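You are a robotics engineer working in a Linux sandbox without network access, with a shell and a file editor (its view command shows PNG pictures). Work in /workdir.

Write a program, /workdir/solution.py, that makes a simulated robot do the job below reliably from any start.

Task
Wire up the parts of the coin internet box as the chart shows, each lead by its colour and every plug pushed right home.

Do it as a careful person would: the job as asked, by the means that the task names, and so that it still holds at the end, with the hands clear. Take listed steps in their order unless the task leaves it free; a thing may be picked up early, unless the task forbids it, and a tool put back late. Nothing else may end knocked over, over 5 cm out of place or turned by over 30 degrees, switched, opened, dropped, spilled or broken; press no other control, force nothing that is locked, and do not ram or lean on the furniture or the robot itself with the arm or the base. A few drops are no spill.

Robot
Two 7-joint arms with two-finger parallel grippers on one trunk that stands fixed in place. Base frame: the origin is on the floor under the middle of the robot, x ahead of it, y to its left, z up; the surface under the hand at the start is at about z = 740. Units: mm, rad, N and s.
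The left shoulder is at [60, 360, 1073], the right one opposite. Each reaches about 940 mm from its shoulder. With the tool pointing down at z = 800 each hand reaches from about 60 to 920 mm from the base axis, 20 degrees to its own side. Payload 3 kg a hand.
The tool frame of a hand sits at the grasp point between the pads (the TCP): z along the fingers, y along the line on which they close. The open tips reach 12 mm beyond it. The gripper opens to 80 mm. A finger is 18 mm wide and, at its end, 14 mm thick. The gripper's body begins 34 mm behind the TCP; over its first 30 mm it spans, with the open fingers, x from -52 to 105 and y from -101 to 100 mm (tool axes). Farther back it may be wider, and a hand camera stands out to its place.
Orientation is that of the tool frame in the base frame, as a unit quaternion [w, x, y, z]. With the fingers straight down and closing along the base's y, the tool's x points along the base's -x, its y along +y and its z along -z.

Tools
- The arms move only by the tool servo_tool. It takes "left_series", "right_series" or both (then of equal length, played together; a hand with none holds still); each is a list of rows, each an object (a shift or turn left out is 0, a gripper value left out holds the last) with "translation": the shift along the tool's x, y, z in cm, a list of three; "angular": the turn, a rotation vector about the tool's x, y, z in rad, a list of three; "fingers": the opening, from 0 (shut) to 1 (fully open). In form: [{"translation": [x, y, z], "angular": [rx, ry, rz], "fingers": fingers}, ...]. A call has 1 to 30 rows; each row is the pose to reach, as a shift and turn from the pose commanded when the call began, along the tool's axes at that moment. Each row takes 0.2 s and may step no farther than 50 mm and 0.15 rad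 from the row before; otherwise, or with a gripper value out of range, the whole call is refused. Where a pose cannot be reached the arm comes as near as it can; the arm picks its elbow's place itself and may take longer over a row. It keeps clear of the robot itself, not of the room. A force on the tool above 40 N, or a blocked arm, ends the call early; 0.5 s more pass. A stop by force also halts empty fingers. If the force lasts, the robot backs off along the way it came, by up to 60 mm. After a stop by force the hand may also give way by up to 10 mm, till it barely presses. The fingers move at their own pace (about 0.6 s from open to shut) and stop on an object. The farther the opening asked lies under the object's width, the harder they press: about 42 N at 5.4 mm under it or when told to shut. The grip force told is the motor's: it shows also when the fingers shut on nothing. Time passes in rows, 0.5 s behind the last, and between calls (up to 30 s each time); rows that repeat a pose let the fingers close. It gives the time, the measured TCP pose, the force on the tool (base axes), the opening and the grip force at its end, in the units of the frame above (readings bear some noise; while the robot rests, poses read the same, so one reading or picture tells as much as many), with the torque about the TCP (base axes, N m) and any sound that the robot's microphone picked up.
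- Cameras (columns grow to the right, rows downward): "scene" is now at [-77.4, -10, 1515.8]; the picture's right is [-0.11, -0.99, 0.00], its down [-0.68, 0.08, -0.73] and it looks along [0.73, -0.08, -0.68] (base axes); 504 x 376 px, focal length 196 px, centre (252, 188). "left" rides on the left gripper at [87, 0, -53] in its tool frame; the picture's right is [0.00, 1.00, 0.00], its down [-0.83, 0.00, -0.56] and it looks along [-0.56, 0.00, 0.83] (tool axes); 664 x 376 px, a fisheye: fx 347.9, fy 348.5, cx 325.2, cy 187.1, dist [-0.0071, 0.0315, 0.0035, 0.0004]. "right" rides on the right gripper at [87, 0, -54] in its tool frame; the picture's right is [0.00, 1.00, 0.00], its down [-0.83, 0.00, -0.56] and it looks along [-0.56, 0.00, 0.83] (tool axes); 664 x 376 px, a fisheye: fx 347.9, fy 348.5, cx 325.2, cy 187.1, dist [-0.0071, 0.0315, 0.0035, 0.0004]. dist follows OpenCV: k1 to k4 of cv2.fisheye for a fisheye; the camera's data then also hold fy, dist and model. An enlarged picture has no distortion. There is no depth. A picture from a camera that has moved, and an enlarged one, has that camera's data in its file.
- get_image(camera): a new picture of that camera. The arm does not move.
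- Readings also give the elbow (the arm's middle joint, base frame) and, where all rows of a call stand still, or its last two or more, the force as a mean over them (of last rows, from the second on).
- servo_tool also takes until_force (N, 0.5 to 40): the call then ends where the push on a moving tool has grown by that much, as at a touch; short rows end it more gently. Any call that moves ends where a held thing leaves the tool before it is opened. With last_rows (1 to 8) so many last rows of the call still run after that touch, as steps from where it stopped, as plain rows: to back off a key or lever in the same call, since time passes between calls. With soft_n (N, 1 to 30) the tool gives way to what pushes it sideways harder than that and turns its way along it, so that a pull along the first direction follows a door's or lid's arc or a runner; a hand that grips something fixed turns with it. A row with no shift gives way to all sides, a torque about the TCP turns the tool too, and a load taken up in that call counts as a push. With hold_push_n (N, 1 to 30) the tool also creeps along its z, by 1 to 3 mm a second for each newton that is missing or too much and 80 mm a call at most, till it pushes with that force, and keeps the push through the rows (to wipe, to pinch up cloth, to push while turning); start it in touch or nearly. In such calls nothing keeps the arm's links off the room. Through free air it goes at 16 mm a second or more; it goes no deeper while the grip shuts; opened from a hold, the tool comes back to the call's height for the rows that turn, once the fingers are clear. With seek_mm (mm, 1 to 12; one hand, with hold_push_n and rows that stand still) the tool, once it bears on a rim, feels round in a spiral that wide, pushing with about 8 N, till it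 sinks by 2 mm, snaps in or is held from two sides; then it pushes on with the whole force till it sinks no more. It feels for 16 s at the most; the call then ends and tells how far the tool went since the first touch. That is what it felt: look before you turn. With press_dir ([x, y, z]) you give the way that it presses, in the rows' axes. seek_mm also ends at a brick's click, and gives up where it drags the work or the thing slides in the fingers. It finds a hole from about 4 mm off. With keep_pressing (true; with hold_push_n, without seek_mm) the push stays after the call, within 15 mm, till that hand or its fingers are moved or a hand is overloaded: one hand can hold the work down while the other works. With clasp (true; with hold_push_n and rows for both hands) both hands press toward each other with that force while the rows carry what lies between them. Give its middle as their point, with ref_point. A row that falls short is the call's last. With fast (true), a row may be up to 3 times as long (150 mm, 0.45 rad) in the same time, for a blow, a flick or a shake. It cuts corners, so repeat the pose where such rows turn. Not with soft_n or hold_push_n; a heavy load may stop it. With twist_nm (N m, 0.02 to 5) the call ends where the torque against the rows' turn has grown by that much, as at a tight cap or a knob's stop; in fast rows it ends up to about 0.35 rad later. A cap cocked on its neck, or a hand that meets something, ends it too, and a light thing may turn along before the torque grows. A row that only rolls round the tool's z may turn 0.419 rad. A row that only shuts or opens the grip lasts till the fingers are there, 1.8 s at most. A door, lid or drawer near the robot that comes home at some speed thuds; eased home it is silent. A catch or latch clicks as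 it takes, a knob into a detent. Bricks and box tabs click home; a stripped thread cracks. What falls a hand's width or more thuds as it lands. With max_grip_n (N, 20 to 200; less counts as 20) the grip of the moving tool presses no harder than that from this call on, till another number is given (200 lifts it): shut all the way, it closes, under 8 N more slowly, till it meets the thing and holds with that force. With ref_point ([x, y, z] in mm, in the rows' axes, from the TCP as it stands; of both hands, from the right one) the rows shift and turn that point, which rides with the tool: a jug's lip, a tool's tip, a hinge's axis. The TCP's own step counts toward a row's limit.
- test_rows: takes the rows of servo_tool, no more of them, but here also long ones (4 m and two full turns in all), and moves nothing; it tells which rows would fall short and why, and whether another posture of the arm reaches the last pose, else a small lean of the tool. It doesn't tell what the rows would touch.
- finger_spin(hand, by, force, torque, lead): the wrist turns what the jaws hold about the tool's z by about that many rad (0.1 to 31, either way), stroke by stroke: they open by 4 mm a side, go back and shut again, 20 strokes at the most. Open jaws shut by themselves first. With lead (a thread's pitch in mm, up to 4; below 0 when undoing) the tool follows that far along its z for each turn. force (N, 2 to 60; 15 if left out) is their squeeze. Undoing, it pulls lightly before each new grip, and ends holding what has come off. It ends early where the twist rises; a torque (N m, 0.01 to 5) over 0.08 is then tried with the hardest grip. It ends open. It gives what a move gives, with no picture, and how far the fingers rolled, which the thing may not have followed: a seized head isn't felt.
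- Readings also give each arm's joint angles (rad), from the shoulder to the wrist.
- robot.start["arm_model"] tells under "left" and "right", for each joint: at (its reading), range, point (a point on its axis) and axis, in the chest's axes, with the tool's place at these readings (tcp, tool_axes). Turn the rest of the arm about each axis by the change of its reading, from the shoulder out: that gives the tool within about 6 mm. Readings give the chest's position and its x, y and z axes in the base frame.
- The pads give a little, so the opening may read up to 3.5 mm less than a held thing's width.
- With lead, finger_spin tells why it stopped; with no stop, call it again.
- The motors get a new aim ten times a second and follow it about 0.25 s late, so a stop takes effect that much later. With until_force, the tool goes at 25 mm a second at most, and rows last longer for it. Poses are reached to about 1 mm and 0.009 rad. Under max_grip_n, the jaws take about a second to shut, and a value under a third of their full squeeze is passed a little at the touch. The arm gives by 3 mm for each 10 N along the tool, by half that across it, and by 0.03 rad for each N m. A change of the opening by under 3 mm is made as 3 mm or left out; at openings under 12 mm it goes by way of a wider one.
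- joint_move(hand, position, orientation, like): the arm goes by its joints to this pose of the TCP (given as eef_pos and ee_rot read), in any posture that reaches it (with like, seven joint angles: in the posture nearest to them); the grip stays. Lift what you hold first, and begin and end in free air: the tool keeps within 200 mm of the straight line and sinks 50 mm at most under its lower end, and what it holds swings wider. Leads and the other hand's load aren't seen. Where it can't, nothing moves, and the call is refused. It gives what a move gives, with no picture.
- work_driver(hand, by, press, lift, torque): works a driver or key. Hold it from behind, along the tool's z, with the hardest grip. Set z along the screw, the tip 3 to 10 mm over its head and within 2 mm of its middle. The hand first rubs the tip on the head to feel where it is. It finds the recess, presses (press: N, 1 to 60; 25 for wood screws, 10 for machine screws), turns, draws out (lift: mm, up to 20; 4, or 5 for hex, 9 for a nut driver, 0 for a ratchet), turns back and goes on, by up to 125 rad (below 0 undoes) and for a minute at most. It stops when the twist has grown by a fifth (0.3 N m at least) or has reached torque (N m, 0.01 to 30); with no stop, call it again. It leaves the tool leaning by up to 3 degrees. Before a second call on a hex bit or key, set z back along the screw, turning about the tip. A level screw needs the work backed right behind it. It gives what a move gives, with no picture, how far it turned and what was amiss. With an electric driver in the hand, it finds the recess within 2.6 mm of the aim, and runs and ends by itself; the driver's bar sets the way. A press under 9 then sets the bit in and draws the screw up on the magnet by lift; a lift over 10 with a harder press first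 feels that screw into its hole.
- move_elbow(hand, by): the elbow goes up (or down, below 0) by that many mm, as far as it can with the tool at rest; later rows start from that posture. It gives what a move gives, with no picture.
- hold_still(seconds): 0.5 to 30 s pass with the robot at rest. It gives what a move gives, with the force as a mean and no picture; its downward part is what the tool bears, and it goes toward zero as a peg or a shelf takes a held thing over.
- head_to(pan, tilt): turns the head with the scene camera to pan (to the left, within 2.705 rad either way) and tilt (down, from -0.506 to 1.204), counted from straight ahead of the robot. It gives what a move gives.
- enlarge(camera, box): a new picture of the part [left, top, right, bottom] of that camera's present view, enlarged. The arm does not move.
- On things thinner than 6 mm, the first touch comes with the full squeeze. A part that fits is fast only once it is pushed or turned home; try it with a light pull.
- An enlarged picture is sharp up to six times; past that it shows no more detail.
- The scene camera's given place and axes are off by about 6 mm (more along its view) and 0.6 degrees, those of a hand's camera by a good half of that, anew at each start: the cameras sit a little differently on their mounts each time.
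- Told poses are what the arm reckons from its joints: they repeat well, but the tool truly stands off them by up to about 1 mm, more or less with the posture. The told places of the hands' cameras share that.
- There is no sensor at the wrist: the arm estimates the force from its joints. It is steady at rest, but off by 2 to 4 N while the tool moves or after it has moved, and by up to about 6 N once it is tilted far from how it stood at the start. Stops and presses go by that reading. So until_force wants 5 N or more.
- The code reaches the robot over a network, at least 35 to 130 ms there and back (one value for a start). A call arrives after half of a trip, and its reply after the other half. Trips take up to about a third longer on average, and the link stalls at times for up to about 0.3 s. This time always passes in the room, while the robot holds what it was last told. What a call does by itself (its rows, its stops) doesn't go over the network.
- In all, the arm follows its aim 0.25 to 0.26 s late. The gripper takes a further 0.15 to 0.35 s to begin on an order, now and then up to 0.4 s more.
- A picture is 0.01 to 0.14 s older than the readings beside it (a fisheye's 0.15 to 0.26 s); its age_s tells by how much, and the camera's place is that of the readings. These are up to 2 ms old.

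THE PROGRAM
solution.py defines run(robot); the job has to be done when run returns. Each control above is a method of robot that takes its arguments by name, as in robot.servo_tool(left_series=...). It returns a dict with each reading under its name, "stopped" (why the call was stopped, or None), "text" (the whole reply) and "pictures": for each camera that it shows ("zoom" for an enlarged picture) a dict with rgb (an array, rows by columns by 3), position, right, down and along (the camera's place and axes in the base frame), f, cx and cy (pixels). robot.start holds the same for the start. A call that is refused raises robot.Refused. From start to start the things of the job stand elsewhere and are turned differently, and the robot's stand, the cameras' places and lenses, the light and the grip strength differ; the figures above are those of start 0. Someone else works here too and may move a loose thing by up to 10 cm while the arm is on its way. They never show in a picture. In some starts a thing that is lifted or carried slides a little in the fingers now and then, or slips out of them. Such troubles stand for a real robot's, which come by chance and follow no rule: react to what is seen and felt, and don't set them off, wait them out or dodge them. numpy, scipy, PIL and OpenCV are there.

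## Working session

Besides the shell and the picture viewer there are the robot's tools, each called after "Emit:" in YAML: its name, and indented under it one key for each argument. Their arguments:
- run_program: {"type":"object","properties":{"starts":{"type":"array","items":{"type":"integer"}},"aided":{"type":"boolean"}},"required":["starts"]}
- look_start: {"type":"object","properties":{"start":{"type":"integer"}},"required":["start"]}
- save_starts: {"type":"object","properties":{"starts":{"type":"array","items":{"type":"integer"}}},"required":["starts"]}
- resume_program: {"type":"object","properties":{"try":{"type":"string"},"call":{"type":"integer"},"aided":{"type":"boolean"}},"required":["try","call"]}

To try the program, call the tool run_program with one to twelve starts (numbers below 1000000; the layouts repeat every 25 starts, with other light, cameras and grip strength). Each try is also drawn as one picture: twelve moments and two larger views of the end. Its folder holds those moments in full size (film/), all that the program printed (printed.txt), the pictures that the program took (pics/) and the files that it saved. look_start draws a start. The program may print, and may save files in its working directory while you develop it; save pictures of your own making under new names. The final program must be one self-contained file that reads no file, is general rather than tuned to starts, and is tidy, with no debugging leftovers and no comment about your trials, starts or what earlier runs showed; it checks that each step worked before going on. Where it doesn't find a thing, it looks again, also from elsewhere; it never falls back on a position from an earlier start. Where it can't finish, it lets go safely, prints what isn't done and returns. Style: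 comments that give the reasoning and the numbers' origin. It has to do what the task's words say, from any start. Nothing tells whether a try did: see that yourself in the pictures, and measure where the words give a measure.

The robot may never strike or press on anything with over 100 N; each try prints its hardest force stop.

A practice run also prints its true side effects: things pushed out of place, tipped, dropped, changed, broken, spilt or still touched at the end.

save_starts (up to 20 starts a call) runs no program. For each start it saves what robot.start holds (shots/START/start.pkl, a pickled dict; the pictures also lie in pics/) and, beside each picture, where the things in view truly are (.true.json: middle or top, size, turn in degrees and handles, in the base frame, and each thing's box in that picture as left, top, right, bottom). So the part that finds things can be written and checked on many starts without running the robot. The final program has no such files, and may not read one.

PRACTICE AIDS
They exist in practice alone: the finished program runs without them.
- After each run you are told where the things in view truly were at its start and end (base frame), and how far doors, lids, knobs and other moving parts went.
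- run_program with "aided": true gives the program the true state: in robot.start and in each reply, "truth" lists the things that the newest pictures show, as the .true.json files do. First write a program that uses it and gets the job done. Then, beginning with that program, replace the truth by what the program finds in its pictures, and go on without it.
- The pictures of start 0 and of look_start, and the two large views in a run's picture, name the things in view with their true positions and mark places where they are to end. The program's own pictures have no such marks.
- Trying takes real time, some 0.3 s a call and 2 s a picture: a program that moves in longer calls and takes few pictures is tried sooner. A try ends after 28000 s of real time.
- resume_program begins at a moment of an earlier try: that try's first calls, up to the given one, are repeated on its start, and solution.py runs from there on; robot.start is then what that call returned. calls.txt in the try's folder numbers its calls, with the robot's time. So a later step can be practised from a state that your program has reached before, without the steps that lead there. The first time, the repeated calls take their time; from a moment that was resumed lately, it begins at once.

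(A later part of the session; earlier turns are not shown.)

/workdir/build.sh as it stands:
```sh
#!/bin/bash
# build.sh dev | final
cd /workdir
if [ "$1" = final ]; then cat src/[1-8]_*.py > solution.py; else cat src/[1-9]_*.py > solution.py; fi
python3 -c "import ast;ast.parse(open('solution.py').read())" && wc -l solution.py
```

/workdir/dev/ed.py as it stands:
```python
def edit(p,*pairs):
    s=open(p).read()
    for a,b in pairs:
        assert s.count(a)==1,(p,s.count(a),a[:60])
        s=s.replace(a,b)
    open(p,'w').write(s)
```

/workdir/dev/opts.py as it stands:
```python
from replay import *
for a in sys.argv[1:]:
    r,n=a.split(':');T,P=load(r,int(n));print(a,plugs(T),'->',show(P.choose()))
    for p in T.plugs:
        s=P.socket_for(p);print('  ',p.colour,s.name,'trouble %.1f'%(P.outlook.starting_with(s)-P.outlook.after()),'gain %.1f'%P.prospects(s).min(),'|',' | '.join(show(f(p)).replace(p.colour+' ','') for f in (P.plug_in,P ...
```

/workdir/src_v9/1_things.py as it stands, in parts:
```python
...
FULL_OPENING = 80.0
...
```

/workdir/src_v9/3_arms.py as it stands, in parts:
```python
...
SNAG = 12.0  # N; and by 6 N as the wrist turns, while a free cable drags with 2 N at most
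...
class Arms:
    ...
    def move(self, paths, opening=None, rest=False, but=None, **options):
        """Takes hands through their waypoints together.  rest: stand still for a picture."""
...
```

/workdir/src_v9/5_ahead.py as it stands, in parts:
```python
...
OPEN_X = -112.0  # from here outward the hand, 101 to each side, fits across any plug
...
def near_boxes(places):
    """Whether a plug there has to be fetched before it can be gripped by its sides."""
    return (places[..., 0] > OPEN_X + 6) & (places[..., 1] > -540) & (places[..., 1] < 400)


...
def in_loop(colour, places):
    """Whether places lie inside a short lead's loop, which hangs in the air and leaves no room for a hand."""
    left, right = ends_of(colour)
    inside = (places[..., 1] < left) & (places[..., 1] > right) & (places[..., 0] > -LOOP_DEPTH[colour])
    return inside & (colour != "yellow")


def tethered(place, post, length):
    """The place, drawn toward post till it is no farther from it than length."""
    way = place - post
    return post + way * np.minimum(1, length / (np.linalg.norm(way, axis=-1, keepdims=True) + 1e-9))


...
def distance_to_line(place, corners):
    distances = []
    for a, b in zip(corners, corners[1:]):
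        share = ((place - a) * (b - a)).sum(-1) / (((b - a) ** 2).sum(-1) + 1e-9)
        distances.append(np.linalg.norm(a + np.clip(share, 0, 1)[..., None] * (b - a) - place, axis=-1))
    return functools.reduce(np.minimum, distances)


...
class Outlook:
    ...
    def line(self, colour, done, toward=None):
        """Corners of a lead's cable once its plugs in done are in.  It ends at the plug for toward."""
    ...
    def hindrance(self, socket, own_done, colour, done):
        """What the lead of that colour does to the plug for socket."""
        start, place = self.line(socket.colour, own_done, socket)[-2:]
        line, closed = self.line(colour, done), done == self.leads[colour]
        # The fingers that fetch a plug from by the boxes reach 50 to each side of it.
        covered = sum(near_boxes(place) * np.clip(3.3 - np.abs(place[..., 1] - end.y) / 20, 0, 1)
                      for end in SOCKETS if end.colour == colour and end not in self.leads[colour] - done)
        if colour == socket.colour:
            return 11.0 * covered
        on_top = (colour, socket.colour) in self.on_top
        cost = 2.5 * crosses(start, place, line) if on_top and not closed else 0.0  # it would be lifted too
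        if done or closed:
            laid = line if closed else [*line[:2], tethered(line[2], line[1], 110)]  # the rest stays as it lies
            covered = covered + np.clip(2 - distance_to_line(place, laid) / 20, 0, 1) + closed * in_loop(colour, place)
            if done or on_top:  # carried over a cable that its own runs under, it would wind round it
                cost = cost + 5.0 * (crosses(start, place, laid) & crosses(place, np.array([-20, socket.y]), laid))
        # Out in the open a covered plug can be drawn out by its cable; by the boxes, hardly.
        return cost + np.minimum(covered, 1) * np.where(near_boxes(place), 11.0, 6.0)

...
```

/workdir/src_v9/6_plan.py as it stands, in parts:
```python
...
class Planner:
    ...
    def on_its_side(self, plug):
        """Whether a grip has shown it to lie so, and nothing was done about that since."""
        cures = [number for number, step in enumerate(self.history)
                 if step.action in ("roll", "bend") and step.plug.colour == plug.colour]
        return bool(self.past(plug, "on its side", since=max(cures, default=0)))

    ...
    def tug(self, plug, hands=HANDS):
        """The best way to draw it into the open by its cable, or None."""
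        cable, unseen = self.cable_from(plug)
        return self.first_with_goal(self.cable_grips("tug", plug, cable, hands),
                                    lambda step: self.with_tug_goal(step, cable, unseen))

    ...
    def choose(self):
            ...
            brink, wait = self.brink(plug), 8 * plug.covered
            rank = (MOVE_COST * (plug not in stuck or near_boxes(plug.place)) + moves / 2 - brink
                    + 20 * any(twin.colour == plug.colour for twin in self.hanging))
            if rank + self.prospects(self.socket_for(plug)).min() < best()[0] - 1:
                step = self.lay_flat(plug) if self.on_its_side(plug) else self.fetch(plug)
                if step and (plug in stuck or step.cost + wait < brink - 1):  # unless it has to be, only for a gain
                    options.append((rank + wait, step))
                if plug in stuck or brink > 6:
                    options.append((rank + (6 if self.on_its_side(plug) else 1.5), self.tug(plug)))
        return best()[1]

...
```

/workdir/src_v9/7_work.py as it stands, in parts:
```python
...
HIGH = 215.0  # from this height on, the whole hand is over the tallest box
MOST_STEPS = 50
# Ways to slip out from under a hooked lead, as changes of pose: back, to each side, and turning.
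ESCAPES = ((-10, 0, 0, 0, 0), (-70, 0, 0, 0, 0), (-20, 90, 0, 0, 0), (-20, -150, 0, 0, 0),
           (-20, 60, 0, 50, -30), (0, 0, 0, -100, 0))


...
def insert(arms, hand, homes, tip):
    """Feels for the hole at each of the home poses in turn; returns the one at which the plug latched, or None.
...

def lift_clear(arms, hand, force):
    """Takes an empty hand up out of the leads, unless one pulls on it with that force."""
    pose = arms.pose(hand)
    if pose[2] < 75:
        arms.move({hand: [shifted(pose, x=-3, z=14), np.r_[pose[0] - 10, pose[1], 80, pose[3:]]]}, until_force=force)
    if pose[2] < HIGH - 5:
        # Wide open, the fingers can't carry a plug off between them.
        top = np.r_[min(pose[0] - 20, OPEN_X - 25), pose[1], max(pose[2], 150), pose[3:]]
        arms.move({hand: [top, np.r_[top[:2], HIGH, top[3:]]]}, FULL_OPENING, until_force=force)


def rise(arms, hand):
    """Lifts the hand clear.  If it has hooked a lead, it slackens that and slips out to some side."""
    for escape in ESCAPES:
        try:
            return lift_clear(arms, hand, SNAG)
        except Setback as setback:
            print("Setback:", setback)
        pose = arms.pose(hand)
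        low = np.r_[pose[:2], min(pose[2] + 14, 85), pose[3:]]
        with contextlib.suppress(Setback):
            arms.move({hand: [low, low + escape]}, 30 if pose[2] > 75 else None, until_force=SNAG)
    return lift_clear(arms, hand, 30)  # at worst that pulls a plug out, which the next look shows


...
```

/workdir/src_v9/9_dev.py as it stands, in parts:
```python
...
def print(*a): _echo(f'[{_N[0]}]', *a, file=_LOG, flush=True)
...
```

```bash
cd /workdir && sed -n 150,312p src/6_plan.py
```

```text
        ahead = plug.place + 80 * turn(plug.heading)[:, 0]  # its unseen twin is more likely behind it
        return min(sockets, key=lambda socket: abs(socket.y - ahead[1]))

    def prospects(self, socket):
        """How the trouble to come would grow if the plug for that socket were moved to each of SPOTS."""
        now, colour = self.outlook, socket.colour
        places = {**now.places, socket: SPOTS}
        for twin in now.leads[colour] - {socket}:
            places[twin] = shoved(places[twin], SPOTS, span_of(colour), now.slack(colour))
        on_top = now.on_top | {(colour, other) for other in CABLE_LENGTH}
        return Outlook(places, on_top, now.edge).after() - now.after()

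    def past(self, plug, action, since=0):
        """The earlier steps of that kind that left the plug where it is."""
        return [step for step in self.history[since:] if step.action == action and step.plug.colour == plug.colour
                and np.linalg.norm(step.plug.place - plug.place) < 14]

    def on_its_side(self, plug):
        """Whether a grip has shown it to lie so, and nothing was done about that since."""
        cures = [number for number, step in enumerate(self.history)
                 if step.action in ("roll", "bend") and step.plug.colour == plug.colour]
        return bool(self.past(plug, "on its side", since=max(cures, default=0)))

    def count(self, plug, action):
        """How often that was done to its lead."""
        return sum(step.action == action and step.plug.colour == plug.colour for step in self.history)

    def fits(self, pose, opening, but=None):
        """Whether the hand can come down to that pose."""
        plugs = [plug for plug in (*self.table.plugs, *self.table.half_in.values()) if plug is not but]
        way = [pose, shifted(pose, z=5), shifted(pose, z=10), *way_down(pose), np.mean(way_down(pose)[:2], 0)]
        return all(self.arms.clearance(at, opening, plugs) >= MARGIN for at in way)

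    def priced(self, step):
        """Adds the cost of cables in the way, and of earlier tries, the more so the more alike they were."""
        tries = sum(2.0 + 2.0 * (past.hand == step.hand) * ((np.abs(past.pose - step.pose).max() < (20, 2.5)).sum())
                    for past in self.past(step.plug, step.action))
        cables = self.table.clutter(step.pose, step.opening) + self.table.overhang(step.pose, step.opening)
        return step._replace(cost=step.cost + tries + cables + self.table.caught(step))

    # Steps that end in a socket.

    def side_grips(self, plug, socket, hands):
        """Ways to take a plug by its sides that also work at its socket."""
        for step in side_holds("plug in", plug, hands, socket):
            strain = self.arms.strain(step.hand, step.pose) + self.arms.strain(step.hand, home_pose(step))
            if np.isfinite(strain) and self.arms.clearance(home_pose(step), plug.kind.width + 8) >= MARGIN:
                yield step._replace(cost=step.cost + strain)

    def plug_in(self, plug, hands=HANDS):
        """The best way to plug it in straight from where it lies, or None."""
        steps = map(self.priced, self.side_grips(plug, self.socket_for(plug), hands))
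        return cheapest(steps, lambda step: self.fits(step.pose, step.opening))

    def press(self, socket):
        """The best way to take hold of a plug that stands in its socket, or None."""
        plug, steps = self.table.half_in[socket], []
        if socket in self.arms.seated and self.past(plug, "press"):  # once is enough for a latched one
            return None
        for hand, (pitch, back, cost) in itertools.product(HANDS, SIDE_GRIPS):
            pose = pose_with(PAD_EDGE, (0, socket.y, SOCKET_Z - 3.2), 0.0, pitch)
            pose[0] = plug.place[0] + HALF_BODY - back
            cost += self.arms.strain(hand, pose) + 3 * len(self.past(plug, "press"))
            step = Step(cost, "press", plug, hand, pose, plug.kind.width + 12, socket)
            if np.isfinite(cost) and self.arms.clearance(home_pose(step), step.opening) >= MARGIN:
                steps.append(step)
        return cheapest(steps, lambda step: self.fits(step.pose, step.opening))

    # Steps that end on the table.

    def mess(self, plug, spots):
        """How bad each spot is to lie on: it should be bare, away from other plugs and well on the table."""
        table, brink = self.table, self.table.edge - spots[:, 0]
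        around = np.array(list(itertools.product((-14, 0, 14), (-24, -8, 8, 24))))
        others = np.min([gaps for name, gaps in table.gaps.items() if name != tint(plug.colour)], 0)
        costs = (np.clip(8 - others[cells(spots[:, None] + around)], 0, 8).mean(1) / 2
                 + np.clip(brink + 70, 0, None) / 18 + np.clip(brink + 35, 0, None) / 5)
        for other in table.plugs:
            if other is not plug:
                costs += np.clip(65 - np.linalg.norm(spots - other.place[:2], axis=1), 0, None) / 16
        return costs

    def spot_costs(self, plug, spots):
        """How bad each spot is as a new place for that plug, which should also ease what is to come."""
        costs = (self.mess(plug, spots) + np.clip(spots[:, 0] - OPEN_X + 8, 0, 30) / 30
                 + self.prospects(self.socket_for(plug))[nearest_spots(spots)])
        least = 25 * (1 + len(self.past(plug, "fetch")))  # if its cable has drawn it back before, it must go farther
        return np.where(np.linalg.norm(spots - plug.place[:2], axis=1) < least, np.inf, costs)

    def tether(self, colour, places, height, length):
        """Infinite where that much cable won't reach, with 25 to spare, from the lead's fixed end to a place."""
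        anchor = self.table.anchor(colour)
        if anchor is None:
            return 0.0
        stretch = np.hypot(np.linalg.norm(places - anchor[:2], axis=1), anchor[2] - height)
        return np.where(stretch > length - 25, np.inf, 0)

    def carry_costs(self, plug, start, goals, length):
        """What it does to the rest if a point of that plug's cable is carried from start to each goal.

        length is the cable from that point on to the lead's other end.
        """
        table, anchor = self.table, self.table.anchor(plug.colour)
        costs = np.linalg.norm(goals - start, axis=1) / 150 + self.tether(plug.colour, goals, 0, length)
        end = start if anchor is None else np.array([KNEE_X, anchor[1]])
        for twin in table.plugs:
            if twin.colour == plug.colour and twin is not plug:
                place, reach = twin.place[:2], length + HALF_BODY + RELIEF
                end = shoved(place, goals, reach, reach - np.linalg.norm(place - start))
                # Shoved along the board, it may end right against it, where no grip fits.
                jammed = (place[0] > -60) & ((end - place) @ (place - start) > 0)
                costs += np.clip(np.linalg.norm(end - place, axis=1) / 40, 0, 1) * (self.mess(twin, end) + 4 * jammed)
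        for other in table.plugs:  # the cable should not be laid over them
            if other.colour != plug.colour:
                costs += np.clip(4 - distance_to_line(other.place[:2], [goals, tethered(end, goals, 250)]) / 7, 0, 2.5)
        return costs

    def can_carry(self, step):
        return self.fits(step.goal, step.opening, step.plug) and all(
            self.arms.clearance(at, step.opening) >= MARGIN for at in np.linspace(*step.way[-3:-1], 6))

    def first_with_goal(self, grips, with_goal):
        """The best of the few cheapest grips that fit and have somewhere to go, or None."""
        grips = sorted(map(self.priced, grips), key=lambda step: step.cost)
        grips = itertools.islice((step for step in grips if self.fits(step.pose, step.opening)), 8)
        return cheapest(itertools.islice(filter(None, map(with_goal, grips)), 3), bool)

    def pinches(self, action, plug, hands, sides, kinds, height):
        """Ways to take a plug end to end: the hand then lies along the boxes."""
        for hand, side, askew, (flip, pitch, short, cost) in itertools.product(
                hands, sides, (0, 7, -7, 14, -14), kinds):
            lean = plug.heading + side
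            edge = (*(plug.place - short * turn(lean)[:, 0])[:2], height)
            pose = pose_with(PAD_EDGE * (np.sign(pitch), 1, 1), edge, wrist_yaw(hand, lean + askew + flip), pitch)
            cost += (askew / 10) ** 2 + self.arms.strain(hand, pose) + (wrapped(pose[3]) / 130) ** 2
            if np.isfinite(cost) and self.arms.clearance(pose, PINCH_OPENING) >= MARGIN:
                yield Step(cost, action, plug, hand, pose, PINCH_OPENING, None)

    def with_resting_place(self, step):
        """A pinch with the best pose to put its plug down at, or None.

        That is a good spot from which a side grip works.  The plug is turned somewhat
        toward the boxes, because its cable turns it back when it is let go.
        """
        table, plug, socket = self.table, step.plug, self.socket_for(step.plug)
        place, heading = plug.place[:2], np.sign(plug.heading) * max(min(abs(plug.heading), 68), abs(plug.heading) - 55)
        back, backs = (places - (HALF_BODY + RELIEF) * turn(angle)[:2, 0]
                       for places, angle in ((place, plug.heading), (SPOTS, heading)))
        costs = (self.spot_costs(plug, SPOTS) + self.carry_costs(plug, back, backs, CABLE_LENGTH[plug.colour])
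                 + buckling((place - SPOTS) @ turn(plug.heading)[:2, 0])
                 + table.hurdles(place, SPOTS) + table.winds(plug, place, SPOTS))
        costs[near_boxes(SPOTS) | (SPOTS[:, 0] < table.edge + 40)] = np.inf
        middle, height, pitch = plug.place, plug.place[2], step.pose[4]
        if step.action == "roll":  # it is let go just over the table, since the pads then lie beside it
            middle, height = np.r_[place, plug.kind.width / 2], plug.kind.width / 2 + 3.5
            pitch -= np.sign(pitch) * ROLL_ANGLE
        hold = (middle - step.pose[:3]) @ tool_axes(step.pose)
        for best in np.argsort(costs)[:200]:
            goal = pose_with(hold, (*SPOTS[best], height), step.pose[3] + heading - plug.heading, pitch)
            whole = step._replace(cost=step.cost + costs[best] + self.arms.strain(step.hand, goal),
                                  goal=goal, way=way_across(step.pose, goal))
            if np.isfinite(whole.cost) and self.can_carry(whole):
                settled = Plug(plug.colour, plug.kind, (*SPOTS[best], plug.place[2]), heading + np.sign(heading) * 15)
```

```bash
cd /workdir && cat src/3_arms.py
```

```text
# -------------------------------------------------------------------- motion

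TOUCH = 7.0  # N; the force reading wanders by up to 4 N in a move
SNAG = 12.0  # N; and by 6 N as the wrist turns, while a free cable drags with 2 N at most
UNKNOWN_ROOM = (((-900, -1500, -100), (1500, 1500, 200)),)  # before the board is found, stay high


class Arms:
    """Both arms and their cameras, addressed in the board's frame."""

    def __init__(self, robot):
        self.robot, self.reading = robot, robot.start
        self.origin, self.yaw = np.array([0.0, 0.0, TABLE_Z]), 0.0  # the frame, seen from the base
        self.fixtures = UNKNOWN_ROOM
        self.seated, self.tried = set(), set()  # sockets that have latched, and that a plug was pushed at
        self.latches = Counter()  # how often each has latched
        self.mount = {hand: np.zeros(6) for hand in HANDS}
        # Rows count from the commanded pose, which no reading gives, so it is tracked here.
        self.aim = {hand: self.measured(hand) for hand in HANDS}

    def measured(self, hand):
        """Place and axes of the tool in the base frame."""
        w, x, y, z = self.reading[f"{hand}_ee_rot"]
        return np.array(self.reading[f"{hand}_eef_pos"], float), Rotation.from_quat([x, y, z, w]).as_matrix()

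    def from_base(self, place, axes):
        return (place - self.origin) @ turn(self.yaw), turn(self.yaw).T @ axes

    def to_base(self, pose):
        return self.origin + turn(self.yaw) @ pose[:3], turn(self.yaw) @ tool_axes(pose)

    def tool(self, hand):
        return self.from_base(*self.measured(hand))

    def pose(self, hand):
        """The commanded pose, with its yaw counted the way that the wrist has turned."""
        place, axes = self.from_base(*self.aim[hand])
        yaw = wrist_yaw(hand, np.degrees(np.arctan2(-axes[0, 1], axes[1, 1])))
        return np.r_[place, yaw, np.degrees(np.arctan2(axes[:, 2] @ turn(yaw)[:, 0], -axes[2, 2]))]

    def opening(self, hand):
        return float(self.reading[f"{hand}_opening"])

    def shoulder(self, hand):
        return self.from_base(SHOULDER * (1, SIDE[hand], 1), np.eye(3))[0]

    def clearance(self, pose, opening, plugs=(), but=None):
        """The hand's least gap to the fixtures, those plugs, and the seated plugs but one."""
        points = hand_points(pose, opening)
        low, high = points.min(0) - 60, points.max(0) + 60
        gaps = [gap_to_box(points, a, b) for a, b in self.fixtures if (high > a).all() and (low < b).all()]
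        points = points[points[:, 2] < 100]
        if len(points):
            plugs = [*plugs, *(seated(socket) for socket in self.seated if socket != but)]
            gaps += [plug.gap_to(points) for plug in plugs if (high > plug.place).all() and (low < plug.place).all()]
        return min(gaps, default=60)

    def strain(self, hand, pose):
        """0 for an easy pose, about 1 at the end of the arm's range, infinite beyond it."""
        # From the arm model: the wrist's centre is 207 behind the tool and 88 off its
        # axis, and at most 719 from the shoulder; joint 7 ends 119 and -209 degrees round.
        # Toward the second end the elbow swings out, the more so if the arm is stretched or the hand leans back.
        fingers = tool_axes(pose)[:, 2]
        arm = pose[:3] - 207 * fingers - self.shoulder(hand)
        stretch = np.hypot(arm @ fingers, np.linalg.norm(np.cross(arm, fingers)) - 88)
        twist = SIDE[hand] * (pose[3] - np.degrees(np.arctan2(arm[1], arm[0])))
        swing = 0.4 * max(stretch - 600, 0) + 0.9 * max(-pose[4], 0)
        strains = np.maximum([(stretch - 670) / 46, (twist - 92) / 23, (swing - 162 - twist) / 20], 0)
        return strains.sum() if strains.max() < 1 and SIDE[hand] * pose[3] < 118 else np.inf

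    def rows(self, hand, poses, opening=None):
        place, axes = self.aim[hand]
        rows = []
        for target, target_axes in map(self.to_base, poses):
            rows.append({"translation": ((target - place) @ axes / 10).tolist(),
                         "angular": Rotation.from_matrix(axes.T @ target_axes).as_rotvec().tolist()})
            if opening is not None:
                rows[-1]["fingers"] = float(np.clip(opening / FULL_OPENING, 0, 1))
        return rows

    def can_follow(self, hand, poses):
        """Asks the robot whether the arm, as it stands, gets through those poses."""
        stops = [self.pose(hand)]
        for pose in poses:  # turns are split so that they go the intended way round
            stops += list(np.linspace(stops[-1], pose, 2 + int(abs(pose[3] - stops[-1][3]) / 60)))[1:]
        try:
            reply = self.robot.test_rows(**{f"{hand}_series": self.rows(hand, stops[1:])})
        except self.robot.Refused:
            return False
        return "fall short" not in reply["text"]

    def servo(self, series, opening=None, **options):
        """One call of the servo, a row for each pose.  Returns why it stopped, or None."""
        rows = {f"{hand}_series": self.rows(hand, poses, opening) for hand, poses in series.items()}
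        self.reading = self.robot.servo_tool(**rows, **options)
        stopped = self.reading["stopped"]
        for hand, poses in series.items():
            self.aim[hand] = self.measured(hand) if stopped or "seek_mm" in options else self.to_base(poses[-1])
        return stopped

    def paced(self, hand, waypoints, opening, but):
        """Rows through the waypoints: quick in the open and slow near things.

        A row is 0.2 s.  It is no longer than the gap to the nearest thing, down to
        5 mm, a speed at which even a head-on hit stays far under 100 N.
        """
        pose, poses = self.pose(hand), []
        gap = self.clearance(pose, opening, but=but)
        least = min(gap - 0.5, 0)  # a hand that starts in touch may still back out
        for target in waypoints:
            while np.abs(target - pose).max() > 1e-6:
                shift, swing = np.linalg.norm((target - pose)[:3]), np.radians(np.linalg.norm((target - pose)[3:]))
                allowed = np.clip(1.2 * gap, 5, 70)
                parts = max(1, shift / 45, swing / 0.14, (shift + 120 * swing) / allowed)
                pose = pose + (target - pose) / (parts if parts > 1.01 else 1)
                gap = self.clearance(pose, opening, but=but)
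                if gap < least:
                    raise Setback(f"the {hand} hand's way is not clear")
                poses.append(pose)
        return poses or [pose]

    def move(self, paths, opening=None, rest=False, but=None, **options):
        """Takes hands through their waypoints together.  rest: stand still for a picture."""
        series = {hand: self.paced(hand, path, max(self.opening(hand), opening or 0), but)
                  for hand, path in paths.items()}
        count = max(map(len, series.values())) + 3 * rest
        series = {hand: poses + poses[-1:] * (count - len(poses)) for hand, poses in series.items()}
        for first in range(0, count, 30):
            stopped = self.servo({hand: poses[first:first + 30] for hand, poses in series.items()}, opening, **options)
            if stopped:
                raise Setback(stopped)
            if not all([self.arrived(hand) for hand in series]):
                raise Setback("an arm fell short")

    def arrived(self, hand):
        """Whether a free move arrived.  The readings also correct the tracked aim."""
        (place, axes), (aim, aim_axes) = self.measured(hand), self.aim[hand]
        twist = Rotation.from_matrix(aim_axes.T @ axes).as_rotvec()
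        near = np.linalg.norm(place - aim) < 6 and np.linalg.norm(twist) < 0.06
        trust = 0.25 if near else 1.0
        self.aim[hand] = aim + trust * (place - aim), aim_axes @ Rotation.from_rotvec(trust * twist).as_matrix()
        return near

    def feel(self, hand, target, force, stride):
        """Goes straight to target until the force has grown by that much; returns whether it has.

        A stop takes more than a row to act, and the arm pushes back with 3.3 N a mm,
        so the force overshoots by about 4 N for each mm of stride.
        """
        pose = self.pose(hand)
        count = int(np.clip(np.ceil(np.linalg.norm((target - pose)[:3]) / stride), 1, 30))
        return bool(self.servo({hand: list(np.linspace(pose, target, count + 1)[1:])}, until_force=force))

    def grip(self, hand, opening, force=200):
        """Works the fingers alone and returns the opening that they end at."""
        for _ in range(3):  # a pad that rides up on something stops the call, and the hand gives way
            self.reading = self.robot.servo_tool(**{f"{hand}_series": [{"fingers": float(opening / FULL_OPENING)}]},
                                                 max_grip_n=force)
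            if not self.reading["stopped"]:
                break
            self.aim[hand] = self.measured(hand)
        return self.opening(hand)

    def joints(self, hand):
        return np.array(self.reading[f"{hand}_joint angles"])

    def take_posture(self, hand, pose, like):
        """Goes by the joints to a pose high in the air, in the posture nearest to like."""
        place, axes = self.to_base(pose)
        x, y, z, w = Rotation.from_matrix(axes).as_quat()
        self.reading = self.robot.joint_move(hand=hand, position=place.tolist(), orientation=[w, x, y, z],
                                             like=like.tolist())
        self.aim[hand] = self.measured(hand)

    def picture(self, hand, ray, span):
        """An enlargement round the end of ray (camera axes), span mm to each side of it."""
        lens = self.robot.start["pictures"][hand]
        height, width = lens["rgb"].shape[:2]
        sideways = np.hypot(*ray[:2]) + 1e-9
        middle = (lens["cx"], lens["cy"]) + lens["f"] * np.arctan2(sideways, ray[2]) * ray[:2] / sideways
        half = max(lens["f"] * span / np.linalg.norm(ray), width / 12)  # sharp up to six times
        half = np.minimum(half, (width / 2, height / 2))
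        middle = np.clip(middle, half, (width, height) - half)
        box = [int(round(value)) for value in (*(middle - half), *(middle + half))]
        return self.robot.enlarge(camera=hand, box=box)["pictures"]["zoom"]

    def look(self, hand, target, span):
        eye, axes = camera_pose(*self.tool(hand), self.mount[hand])
        return View(self.picture(hand, axes @ (np.asarray(target, float) - eye), span), eye, axes)


def camera_at(place, pitch):
    return pose_with(CAMERA_PLACE, place, 0.0, pitch)


def camera_facing(target, distance, pitch, above=0.0):
    """The pose that shows target that many degrees above the picture's middle."""
    ray = np.cos(np.radians(above)) * CAMERA_AXES[2] - np.sin(np.radians(above)) * CAMERA_AXES[1]
    return pose_with(CAMERA_PLACE + distance * ray, target, 0.0, pitch)


# --------------------------------------------------------------- calibration

# A sighting: a hand, its tool's pose in the base frame, a known point on the
# board, and the ray to it in the camera.  A finger mark has no pose: it rides along.
Sighting = namedtuple("Sighting", "hand tool point ray")


def adjust(arms, sightings):
    """Fits both camera mounts and the board's frame to the sightings; returns their misses."""
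    start = np.r_[arms.origin, arms.yaw]

    def misses(guess):
        frame, result = turn(guess[15]), []
        for hand, tool, point, ray in sightings:
            eye, axes = camera_pose(*(tool or (np.zeros(3), np.eye(3))), guess[:12].reshape(2, 6)[HANDS.index(hand)])
            seen = axes @ ((guess[12:15] + frame @ point if tool else point) - eye)
            result.append(seen[:2] - ray[:2] / ray[2] * seen[2])
        return np.array(result)

    def errors(guess):
        # The arm's own error, some 0.4 mm, is in a socket's sighting but not in a finger's.
        spread = np.array([[0.4 if sighting.tool else 0.1] for sighting in sightings])
        mounts = guess[:12] / np.tile([3, 3, 5, 0.3, 0.3, 0.3], 2)
        board = (guess[12:] - (*start[:2], TABLE_Z, start[3])) / (30, 30, 0.7, 3)
        return np.r_[(misses(guess) / spread).ravel(), mounts, board]

    fit = least_squares(errors, np.r_[arms.mount["left"], arms.mount["right"], start], loss="soft_l1").x
    arms.mount = {"left": fit[:6], "right": fit[6:12]}
    arms.origin, arms.yaw = fit[12:15], fit[15]
    return np.linalg.norm(misses(fit), axis=1)


def sight_fingers(arms):
    """Each camera's view of its own fingertips, which tells where it sits on the hand."""
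    sightings = {}
    for x in (540, 500, 580):  # the table makes the background; another spot if a lead spoils it
        arms.move({hand: [camera_at((x, 230 * SIDE[hand], 440), -35)] for hand in HANDS}, FULL_OPENING, rest=True)
        for hand, side in itertools.product(HANDS, (1, -1)):
            if (hand, side) not in sightings:
                mark = FINGER_MARK * (1, side, 1) + (0, side * (arms.opening(hand) - FULL_OPENING) / 2, 0)
                picture = arms.picture(hand, CAMERA_AXES @ (mark - (0, 0, 4) - CAMERA_PLACE), 21)
                ray = find_finger_mark(View(picture, CAMERA_PLACE, CAMERA_AXES), side)
                if ray is not None:
                    sightings[hand, side] = Sighting(hand, None, mark, ray)
        if len(sightings) == 4:
            break
    return list(sightings.values())


def locate_timer(arms):
    """Puts the frame roughly at the timer, looking from ever more places till it shows."""
    for x, left, right in ((560, 250, -100), (560, 100, -250), (480, 400, -400), (620, 170, -170)):
        places = {"left": (x, left, 440), "right": (x, right, 440)}
        arms.move({hand: [camera_at(places[hand], 0)] for hand in HANDS}, rest=True)
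        for hand in sorted(HANDS, key=lambda hand: abs(places[hand][1])):
            found = find_timer(arms.look(hand, np.add(places[hand], (270, 0, -400)), 450))
            if found:
                arms.origin, arms.yaw = np.array([found[0], found[1], TABLE_Z]), found[2]
                arms.fixtures = FIXTURES
                return
    raise Setback("the timer was not found")


def sight_sockets(arms, shots, within):
    """The sockets in those pictures that show within some mm of where the present fit puts them."""
    for hand, tool, picture in shots:
        view = View(picture, *camera_pose(*arms.from_base(*tool), arms.mount[hand]))
        for socket in SOCKETS:
            point = find_socket(view, socket, within)
            if point is not None:
                yield Sighting(hand, tool, np.array([0, socket.y, SOCKET_Z]), view.in_camera(point))


def calibrate(arms):
    """Finds the board and calibrates the cameras on its nine sockets."""
    fingers, shots = sight_fingers(arms), []
    if fingers:
        adjust(arms, fingers)
    locate_timer(arms)
    rough = arms.origin, arms.yaw, arms.mount
    # Near and far views together fix the cameras' tilt; the last two rounds are spares.
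    rounds = ((50, -290, 380, 10), (130, -385, 240, 15), (90, -210, 260, 10), (120, -330, 330, 5), (60, -260, 300, 15))
    for number, (left, right, distance, pitch) in enumerate(rounds):
        targets = {"left": (0, left, SOCKET_Z), "right": (0, right, SOCKET_Z)}
        arms.move({hand: [camera_facing(targets[hand], distance, pitch)] for hand in HANDS}, rest=True)
        shots += [(hand, arms.measured(hand), arms.look(hand, targets[hand], 115).picture) for hand in HANDS]
        if number < 2:
            continue
        # The labels start 12 mm over a socket's middle.  Should one be taken for a
        # socket, the many true sightings outvote it, and the next search is narrower.
        for within in ((16, 10), (7, 7), (4, 4)):
            sightings = list(sight_sockets(arms, shots, within))
            misses = adjust(arms, sightings + fingers) if sightings else []
        good = [sighting.hand for sighting, miss in zip(sightings, misses) if miss < 1.2]
        if min(map(good.count, HANDS)) >= 6:
            return
        arms.origin, arms.yaw, arms.mount = rough
    raise Setback("the sockets could not be measured")
```

```bash
cd /workdir && ls dev; ls -d runs/045* 2>/dev/null || ls; cat dev/steps.sh dev/story.sh dev/calls.sh
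```

```text
ba.py
base.py
brief.sh
cal.py
calls.sh
close.py
collect.py
ed.py
geo.py
h_a.png
h_b.png
h_c.png
h_d.png
h_e.png
inhand.py
inhand2.py
latch.py
lib.py
m_a.png
m_b.png
m_c.png
mont.py
mos2.py
mosaic.py
mosl.py
mount_cam.pkl
mount_eef.pkl
mount_mean.pkl
obs.pkl
opts.py
p_bend.py
p_few.py
p_haul.py
p_side.py
p_side2.py
p_stretch.py
p_wag.py
pushes.py
raw.py
rep2.py
replay.py
resume.py
seats.py
show.py
snaps.py
sock.pkl
solution_v2_dev.py
solution_v3_dev.py
solution_v6_dev.py
solution_v6_final.py
starts.py
steps.sh
story.sh
t.png
t.py
t2.png
t2.py
t_all.py
t_bend.py
t_bend2.py
t_bend3.py
t_cal.py
t_edge.py
t_fe.py
t_gap.py
t_hold.py
t_near.py
t_pinch.py
t_plan.py
t_plan2.py
t_pre.py
t_reach.py
t_sock.py
t_stats.py
t_survey.py
t_tilt.py
t_twin.py
tr.py
x.py
runs/045_start276
runs/045_start279
runs/045_start280
runs/045_start286
runs/045_start287
runs/045_start291
runs/045_start296
runs/045_start299
runs/045_start305
runs/045_start321
runs/045_start330
runs/045_start346
#!/bin/bash
# steps.sh RUN_startS [from] [to]: compact steps
grep -E 'STEP|Setback|PLANNED' /workdir/runs/$1/log.txt | sed 's/\.0\b//g; s/the force on the tool changed.*/asked/; s/; the commanded.*//; s/STEP //; s/, /,/g' | awk -v a=${2:-0} -v b=${3:-9999} '{n=substr($1,2)+0; if(n>=a&&n<=b) print}'
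#!/bin/bash
# story.sh RUN_startS [from] [to]: tables, steps, setbacks, thuds
grep -E 'STEP|Setback|PLANNED|TABLE|thud|Stopped|Traceback' /workdir/runs/$1/log.txt | sed 's/\.0\b//g; s/the force on the tool changed.*/asked/; s/; the commanded.*//; s/STEP //; s/, /,/g; s/ | .*//; s/|[01]\(\.[0-9]\)\?)/)/g; s/ \. servo.*o [0-9.]* //; s/ t [0-9].*//; s/TABLE /  /; s/ pose / /' | awk -v a=${2:-0} -v b=${3:-9999} '{n=substr($1,2)+0; if(n>=a&&n<=b) print}' | cut -c1-180
#!/bin/bash
# calls.sh RUN_startS from to
grep -v TABLE /workdir/runs/$1/log.txt | awk -v a=$2 -v b=$3 '{n=substr($1,2)+0; if(n>=a&&n<=b) print}' | sed "s/\.0\b//g; s/the force on the tool changed.*/asked/; s/, /,/g; s/   \. servo//; s/'until_force'/uf/; s/'max_grip_n'/mg/; s/ t [0-9.]* J.*//; s/([a-z]* hand)//; s/  */ /g" | cut -c1-${4:-130}
```

```bash
cd /workdir && dev/story.sh 045_start305 440 | cut -c1-200; dev/calls.sh 045_start305 655 720 150; cat dev/resume.py dev/p_few.py
```

```text
[655] r 5 {uf: 12} [-137.1,-283,215.8] F [0.2,0.5,-0.3] o 79.9 
[656] ll 10 [-126.3,173.2,399.8] F [-0.8,0.7,-0.1] o 79.9 
[661] l 6 [-229.9,396.4,400.6] F [-0.3,-0.1,0.6] o 79.9 
[662] r 8 [-72.8,-314.9,233] F [-0.4,-0.3,-0.2] o 79.9 
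[663] PLANNED tug white right [-87,-276] 12 pose [-104,-316,13,-24,0] o 24 c 18.9 [-120,-108,16,26,0]
[663] Setback: from near by,the white lead can't be gripped as planned
[664] ll 9 [-126.3,173.2,399.3] F [-0.3,-0.2,-0.1] o 79.9 
[669] l 6 [-229.9,396.4,400.3] F [-0.2,-1,0.1] o 79.9 
[670] r 8 [-73.2,-315.5,232.9] F [0.4,-1,0.5] o 79.9 
[671] STEP tug white right [-87,-276] 12 pose [-104,-316,13,-26,0] o 24 c 25.2 [-120,-108,16,24,0]
[673] r 7 [-139.6,-315.5,215.9] F [-0.8,1.7,0.8] o 24.5 
[674] r 6 [-104.5,-315.3,28.6] F [0.2,0.6,1.3] o 24.5 
[675] r 8 {uf: 7} [-104.1,-315.4,17.2] F [-1.3,-0.1,2.9] o 24.5 row 8 : F asked
[676] r 1 {mg: 20} [-104.1,-315,17.1] F [0.5,1.1,2] o 0 
[676] Setback: the grip on the white lead reads 0 mm
[677] r 4 {uf: 12} [-114.9,-315.7,78.3] F [0.1,0.4,-2.2] o 0 
[678] r 4 {uf: 12} [-128.5,-320.8,119.7] F [3.1,-0.8,-3.7] o 79.6 row 2 : F asked
[678] Setback: stopped in row 2 : asked
[679] r 2 {uf: 12} [-138.1,-319.4,87.1] F [1.5,-1.1,-0.7] o 31.7 
[680] r 4 {uf: 12} [-144.4,-324.5,106.3] F [4.3,-1.7,-3.7] o 79.9 row 1 : F asked
[680] Setback: stopped in row 1 : asked
[681] r 3 {uf: 12} [-150.7,-321,85.1] F [10.8,4.9,-6.1] o 31.7 row 2 : F asked
[682] r 4 {uf: 12} [-154.8,-329,98.1] F [5.5,-3,-3.5] o 79.9 row 1 : F asked
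[682] Setback: stopped in row 1 : asked
[683] r 4 {uf: 12} [-154.1,-315.8,84.6] F [15.4,1,-5.8] o 36 row 2 : F asked
[684] r 4 {uf: 12} [-154.2,-317.9,90.8] F [0.9,-2.4,-2.8] o 79.9 row 1 : F asked
[684] Setback: stopped in row 1 : asked
[685] r 5 {uf: 12} [-153.6,-335.6,84.2] F [13.3,7,-6.7] o 35.3 row 2 : F asked
[686] r 4 {uf: 12} [-153.9,-334.9,89.3] F [-0.6,3,0.2] o 79.9 row 1 : F asked
[686] Setback: stopped in row 1 : asked
[687] r 9 {uf: 12} [-153.6,-325.6,83.9] F [9,2.8,-4] o 46.1 row 3 : F asked
[688] r 4 {uf: 12} [-155.5,-331.3,95.3] F [6.9,-1.9,-5.3] o 79.9 row 1 : F asked
[688] Setback: stopped in row 1 : asked
[689] r 14 {uf: 12} [-152.7,-328.3,84.9] F [6.7,2.9,-4.7] o 30.2 row 14 : F asked
[690] r 4 {uf: 30} [-162.5,-320.9,113.1] F [10.2,4,-8.2] o 79.9 row 2 : F asked
[690] Stopped: stopped in row 2 : asked
[690] Not plugged in: TIMER 5V
[690] real 3083
# resume.py RUN N [probe.py]: dev build that skips calibration, with the state of that run's look N
import sys,pickle,subprocess,numpy as np
run,n=sys.argv[1],int(sys.argv[2]);L=pickle.load(open(f'runs/{run}/log.pkl','rb'));l=[l for l in L if l['n']<=n][-1]
m={h:[k for k in L if k['hand']==h][-1]['mount'].tolist() for h in('left','right')}
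subprocess.run(['./build.sh','dev'])
open('solution.py','a').write(f'''
def calibrate(arms):
    arms.robot.start=dict(arms.robot.start,pictures={{h:arms.robot._r.get_image(camera=h)['pictures'][h] for h in HANDS}})
    arms.origin,arms.yaw,arms.fixtures=np.array({l['origin'].tolist()}),{float(l['yaw'])},FIXTURES
    arms.mount={{h:np.array(v) for h,v in {m}.items()}}
    arms.seated={{k for k in SOCKETS if k.name in {l['seated']}}};arms.tried=set(arms.seated);arms.latches=Counter(arms.seated)
'''+(open(sys.argv[3]).read() if len(sys.argv)>3 else ''))
MOST_STEPS = 14bash: dev/story.sh: Permission denied
```

```bash
cd /workdir && bash dev/story.sh 045_start305 0 | cut -c1-170 | grep -v '^\[[0-9]*\]   ' | head -70; python3 dev/opts.py 045s305:522 2>&1 | tail -15
```

```text
[24] fetch grey left [-100,21] -90 [-100,21,23,0,25] o 64 c -13.4 [-120,36,23,22,25]
[42] fetch white right [-97,-336] -105 [-98,-336,23,-15,25] o 64 c -5.8 [-128,-480,23,22,25]
[62] fetch red left [-134,-96] 86 [-134,-96,23,-4,25] o 64 c -6.5 [-144,-24,23,-22,25]
[80] fetch yellow right [-23,-513] -43 [-24,-513,23,47,25] o 64 c -1.6 [-56,-540,23,47,25]
[98] fetch blue left [-22,169] 93 [-24,169,24,3,33] o 64 c -1.8 [-122,433,24,-22,33]
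[122] fetch white right [-115,-367] -98 [-116,-367,23,-8,25] o 64 c -5.5 [-160,-552,23,22,25]
[142] plug in grey left [-148,46] -90 [-147,49,17,-102,25] o 34 c 0.5 TIMER COIN
[168] fetch blue left [-122,79] -124 [-122,79,23,-48,25] o 64 c 2.9 [-144,47,23,7,25]
[174] Setback: stopped in row 7 (left hand): the held thing left the tool
[186] fetch blue left [-100,381] 107 [-100,381,23,17,25] o 64 c -2 [-136,420,23,-22,25]
[204] fetch yellow right [-101,-443] -70 [-101,-443,23,20,25] o 64 c -2.2 [-96,-564,23,22,25]
[222] fetch blue left [-89,304] 94 [-89,304,23,4,25] o 64 c -8 [-144,420,23,-22,25]
[245] plug in blue left [-125,426] 96 [-124,416,18,96,31] o 31 c 0.9 ANTENNA LAN
[270] fetch yellow right [-117,-458] -93 [-117,-458,23,-3,25] o 64 c -13.1 [-8,-636,23,22,25]
[288] fetch red left [-149,-26] 87 [-149,-26,23,-3,25] o 64 c -3.8 [-144,12,23,-22,25]
[306] fetch white right [-158,-667] -157 [-159,-667,23,-67,25] o 64 c 2.3 [-176,-408,23,-12,25]
[324] plug in red right [-143,12] 71 [-145,8,17,71,25] o 28 c 0 POWER UNIT 12V
[348] fetch yellow left [-94,-50] 111 [-95,-50,23,35,25] o 64 c -0.8 [-152,-47,23,-8,25]
[367] plug in blue left [-164,-67] -124 [-159,-62,20,-136,28] o 37 c 1.8 TIMER ANT
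[392] fetch yellow right [-35,-604] -100 [-36,-604,23,-10,25] o 64 c -1.3 [-56,-588,23,22,25]
[410] fetch white right [-192,-417] -149 [-192,-417,23,-59,25] o 64 c 0.7 [-144,-504,23,-4,25]
[430] fetch yellow left [-152,-32] 101 [-153,-32,23,11,25] o 64 c -1.2 [-168,0,23,-22,25]
[448] plug in yellow right [-157,5] 78 [-158,1,17,78,25] o 31 c 0 TIMER NET
[475] plug in white right [-182,-509] -101 [-181,-505,17,-101,25] o 33 c 0.3 POWER UNIT 5V
[500] plug in yellow right [-178,-426] -101 [-178,-423,17,-89,25] o 37 c 0.6 MODEM LAN
[525] plug in red right [-202,-388] -82 [-202,-384,17,-82,25] o 28 c 0 MODEM 12V
[550] tug white right [-28,-308] 9 [-99,-283,13,75,0] o 14 c 11.3 [-176,-132,16,117,0]
[555] Setback: the grip on the white lead reads 0 mm
[566] tug white right [-28,-304] 15 [-104,-300,13,-92,0] o 14 c 14.9 [-176,-108,16,-70,0]
[571] Setback: the grip on the white lead reads 0.7 mm
[573] Setback: stopped in row 4 (right hand): asked
[583] plug in white right [-92,-313] 14 [-102,-316,20,14,31] o 28 c 19.7 TIMER 5V
[589] Setback: the grip on the white plug reads 3.2 mm
[600] plug in white right [-76,-302] 21 [-79,-303,19,21,25] o 28 c 32.4 TIMER 5V
[607] Setback: stopped in row 9 (right hand): asked
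[621] plug in white right [-75,-291] -4 [-79,-291,17,-4,25] o 28 c 8 TIMER 5V
[628] Setback: stopped in row 8 (right hand): asked
[642] plug in white right [-84,-284] -1 [-87,-285,19,23,25] o 40 c 10.5 TIMER 5V
[649] Setback: stopped in row 7 (right hand): asked
[663] PLANNED tug white right [-87,-276] 12 [-104,-316,13,-24,0] o 24 c 18.9 [-120,-108,16,26,0]
[663] Setback: from near by,the white lead can't be gripped as planned
[671] tug white right [-87,-276] 12 [-104,-316,13,-26,0] o 24 c 25.2 [-120,-108,16,24,0]
[676] Setback: the grip on the white lead reads 0 mm
[678] Setback: stopped in row 2 (right hand): asked
[680] Setback: stopped in row 1 (right hand): asked
[682] Setback: stopped in row 1 (right hand): asked
[684] Setback: stopped in row 1 (right hand): asked
[686] Setback: stopped in row 1 (right hand): asked
[688] Setback: stopped in row 1 (right hand): asked
[690] Stopped: stopped in row 2 (right hand): asked
045s305:522 r(-201,-389|-82|1.0) w(-28,-309|7|1.0) -> plug in red right [-201, -389] c0.0 [-202, -385, 17, -82, 25] o28 MODEM 12V
   white TIMER 5V trouble -3.5 gain -3.5 | plug in right [-28, -309] c22.8 [-37, -310, 20, 7, 31] o28 TIMER 5V | NONE | tug right [-28, -309] c10.0 [-69, -312, 13, 17, 0] o24 [-152, -156, 16, -33, 0]
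   red MODEM 12V trouble 16.0 gain 2.5 | plug in right [-201, -389] c0.0 [-202, -385, 17, -82, 25] o28 MODEM 12V | fetch right [-201, -389] c3.0 [-202, -389, 23, 8, 25] o64 [-144, -432, 23, 22, 25] | tug right [-201, -389] c3.9 [-203, -347, 13, 93, 0] o24 [-104, -276, 16, 43, 0]
```

```bash
cd /workdir && chmod +x dev/*.sh && cat > /tmp/e.py <<'EOF'
import sys; sys.path.insert(0,'dev')
from ed import edit
edit('src/5_ahead.py',
("""        if done or closed:
            laid = line if closed else [*line[:2], tethered(line[2], line[1], 110)]  # the rest stays as it lies
            covered = covered + np.clip(2 - distance_to_line(place, laid) / 20, 0, 1) + closed * in_loop(colour, place)
""","""        if done or closed:
            laid = line if closed else [*line[:2], tethered(line[2], line[1], 110)]  # the rest stays as it lies
            caged = closed * in_loop(colour, place)
            covered = covered + np.clip(2 - distance_to_line(place, laid) / 20, 0, 1) + caged
            cost = cost + 8.0 * caged * near_boxes(place)  # even its cable is then out of reach
"""))
edit('src/6_plan.py',
("""                    options.append((rank + (6 if self.on_its_side(plug) else 1.5), self.tug(plug)))
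""","""                    options.append((rank + (6 if self.on_its_side(plug) else 1.5 * bool(step)), self.tug(plug)))
"""))
edit('src/7_work.py',
('''# Ways to slip out from under a hooked lead, as changes of pose: back, to each side, and turning.
ESCAPES = ((-10, 0, 0, 0, 0), (-70, 0, 0, 0, 0), (-20, 90, 0, 0, 0), (-20, -150, 0, 0, 0),
           (-20, 60, 0, 50, -30), (0, 0, 0, -100, 0))
''','''# Ways to slip out from under a hooked lead, as changes of pose: in and down, back, to each side, and turning.
ESCAPES = ((0, 0, 0, 0, 0), (30, 0, -30, 0, 0), (-80, 0, 0, 0, 0), (-20, 90, 0, 0, 0), (-20, -150, 0, 0, 0),
           (-20, 60, 0, 50, -30), (0, 0, 0, -100, 0))
'''),
('''def lift_clear(arms, hand, force):''','''def lift_clear(arms, hand, opening, force):'''),
('''    if pose[2] < HIGH - 5:
        # Wide open, the fingers can't carry a plug off between them.
        top = np.r_[min(pose[0] - 20, OPEN_X - 25), pose[1], max(pose[2], 150), pose[3:]]
        arms.move({hand: [top, np.r_[top[:2], HIGH, top[3:]]]}, FULL_OPENING, until_force=force)
''','''    if pose[2] < HIGH - 5:
        pose = arms.pose(hand)
        arms.move({hand: [np.r_[pose[:2], HIGH, pose[3:]]]}, opening, until_force=force)
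'''),
('''    for escape in ESCAPES:
        try:
            return lift_clear(arms, hand, SNAG)
        except Setback as setback:
            print("Setback:", setback)
        pose = arms.pose(hand)
        low = np.r_[pose[:2], min(pose[2] + 14, 85), pose[3:]]
        with contextlib.suppress(Setback):
            arms.move({hand: [low, low + escape]}, 30 if pose[2] > 75 else None, until_force=SNAG)
    return lift_clear(arms, hand, 30)  # at worst that pulls a plug out, which the next look shows
''','''    # Wide open, the fingers can't carry a plug off between them; narrow, they slip out of a cable's loop.
    opening = FULL_OPENING if arms.opening(hand) > 1 else 0
    for escape in ESCAPES:
        try:
            return lift_clear(arms, hand, opening, SNAG)
        except Setback as setback:
            print("Setback:", setback)
        pose = arms.pose(hand)
        low, opening = np.r_[pose[:2], min(pose[2] + 14, 85), pose[3:]], 12 if pose[2] > 75 else opening
        with contextlib.suppress(Setback):
            arms.move({hand: [low, low + escape]}, opening if pose[2] > 75 else None, until_force=SNAG)
    return lift_clear(arms, hand, opening, 30)  # at worst that pulls a plug out, which the next look shows
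'''))
EOF
python3 /tmp/e.py; cat > dev/p_rise.py <<'EOF'
def wire_up(arms):
    arms.robot._r.get_image(camera='right'); arms.robot._r.get_image(camera='scene')
    rise(arms,'right')
    arms.robot._r.get_image(camera='right'); arms.robot._r.get_image(camera='scene')
EOF
cat src/9_dev.py; grep -n . runs/045_start305/calls.txt | sed -n 672,682p | cut -c1-150
```

```text
# ---- dev wrapper (not in the final file)
import pickle as _pk, time as _t, traceback as _tb
_LOG = open('log.txt', 'w'); _echo = print; _PICS = []; _T0 = _t.time()
def print(*a): _echo(f'[{_N[0]}]', *a, file=_LOG, flush=True)
_N = [0]; _TRUTH = [None]; _ARMS = [None]
class _Proxy:
    def __init__(s, r): s._r = r; s.start = r.start; s.Refused = r.Refused
    def __getattr__(s, name):
        f = getattr(s._r, name)
        def g(**k):
            r = f(**k); _N[0] += 1
            if 'truth' in r and name == 'enlarge': _TRUTH[0] = r['truth']
            if 'short' in r['text'] and name != 'test_rows': print('   text:', r['text'][:300].replace('\n', ' '))
            if name == 'test_rows':
                if 'short' in r['text']: print('   test:', r['text'][:230])
            elif name != 'enlarge':
                h = [x[:-7] for x in k if x.endswith('_series')] or [k.get('hand', 'left')]
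                o = {a: b for a, b in k.items() if not a.endswith('_series') and a != 'press_dir'}
                n = len(k.get(h[0] + '_series', []))
                a = _ARMS[0]; p = (np.array(r[h[0] + '_eef_pos']) - a.origin) @ turn(a.yaw)
                print('   .', name[:5], h[0][0] * len(h), n, o or '', p.round(1).tolist(), 'F', r[h[0] + '_contact_force'], 'o', r[h[0] + '_opening'], r.get('heard') or '', (r['stopped'] or '').replace('the force on the tool', 'F').replace('changed by as much as was asked', 'asked').split(';')[0][11:80], 't', r['clock'], 'J', np.round(r[h[0] + '_joint angles'][4:], 1).tolist())
            return r
        return g
_ai = Arms.__init__
def _init(s, r): _ai(s, r); _ARMS[0] = s
Arms.__init__ = _init
_look = Arms.look
def _look2(s, hand, target, span):
    v = _look(s, hand, target, span)
    p = {k: v.picture[k] for k in ('f', 'cx', 'cy')}
    _PICS.append(dict(n=_N[0], hand=hand, target=np.array(target, float), span=span, pic=p, jpg=None, eye=v.eye, axes=v.axes, tool=s.tool(hand), opening=s.opening(hand), origin=s.origin.copy(), yaw=s.yaw, seated=[k.name for k in s.seated], truth=_TRUTH[0], mount=s.mount[hand].copy()))
    return v
Arms.look = _look2
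_ti = Table.__init__
def _ti2(s, *a, **k):
    _ti(s, *a, **k)
    print('TABLE', ' '.join(f"{p.colour[0]}{'U' if p.kind == USB else ''}({p.place[0]:.0f},{p.place[1]:.0f}|{p.heading:.0f}|{p.match:.1f})" for p in sorted(s.plugs, key=lambda p: (p.colour, p.place[1]))), 'MISSING' * (len(s.plugs) < len(s.open)), '|', ' '.join(_G)); _G.clear()
Table.__init__ = _ti2
_cal = calibrate
def calibrate(arms):
    _cal(arms); print('CAL', arms.origin.round(1), round(arms.yaw, 2), arms.mount['left'].round(1), arms.mount['right'].round(1))
_run = run
_rev = Planner.revise
def _show(tag, s):
    print(tag, s.action, s.plug.colour, s.hand, s.plug.place[:2].round().tolist(), round(s.plug.heading), 'pose', s.pose.round().tolist(), 'o', round(s.opening), 'c', round(s.cost, 1), s.goal.name if isinstance(s.goal, Socket) else s.goal.round().tolist())
def _rev2(p, s):
    try: s = _rev(p, s)
    except Setback: _show('PLANNED', s); raise
    _show('STEP', s); return s
Planner.revise = _rev2
_aim = aim_at
def aim_at(arms, hand, plug, socket, hold, again):
    hs = _aim(arms, hand, plug, socket, hold, again); h = hs[0]; n = pose_with(hold, seated(socket).place, 0.0, arms.pose(hand)[4])
    print('hole', (h - n)[1:3].round(1), 'home', h[0].round(1), 'hold', hold.round(1), 'droop', round(h[4] - n[4], 1)); return hs
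_fis = find_in_socket; _G = []
def find_in_socket(c, s):
    g = _fis(c, s); _G.append(f'{s.colour[0]}{s.y}:{g}'); return g
def run(robot):
    try: _run(_Proxy(robot))
    except BaseException:
        print(_tb.format_exc()); _echo('CRASH', _tb.format_exc()[-200:])
    finally:
        print('real', round(_t.time() - _T0)); _pk.dump(_PICS, open('log.pkl', 'wb'))
672:672 1581.9 s test_rows
673:673 1583.9 s servo_tool
674:674 1585.7 s servo_tool
675:675 1588.2 s servo_tool
676:676 1593.8 s servo_tool
677:677 1597.0 s servo_tool
678:678 1599.9 s servo_tool
679:679 1602.3 s servo_tool
680:680 1604.2 s servo_tool
681:681 1606.5 s servo_tool
682:682 1608.2 s servo_tool
```

```bash
cd /workdir && python3 dev/resume.py 045_start305 678 dev/p_rise.py
```

```text
2130 solution.py
```

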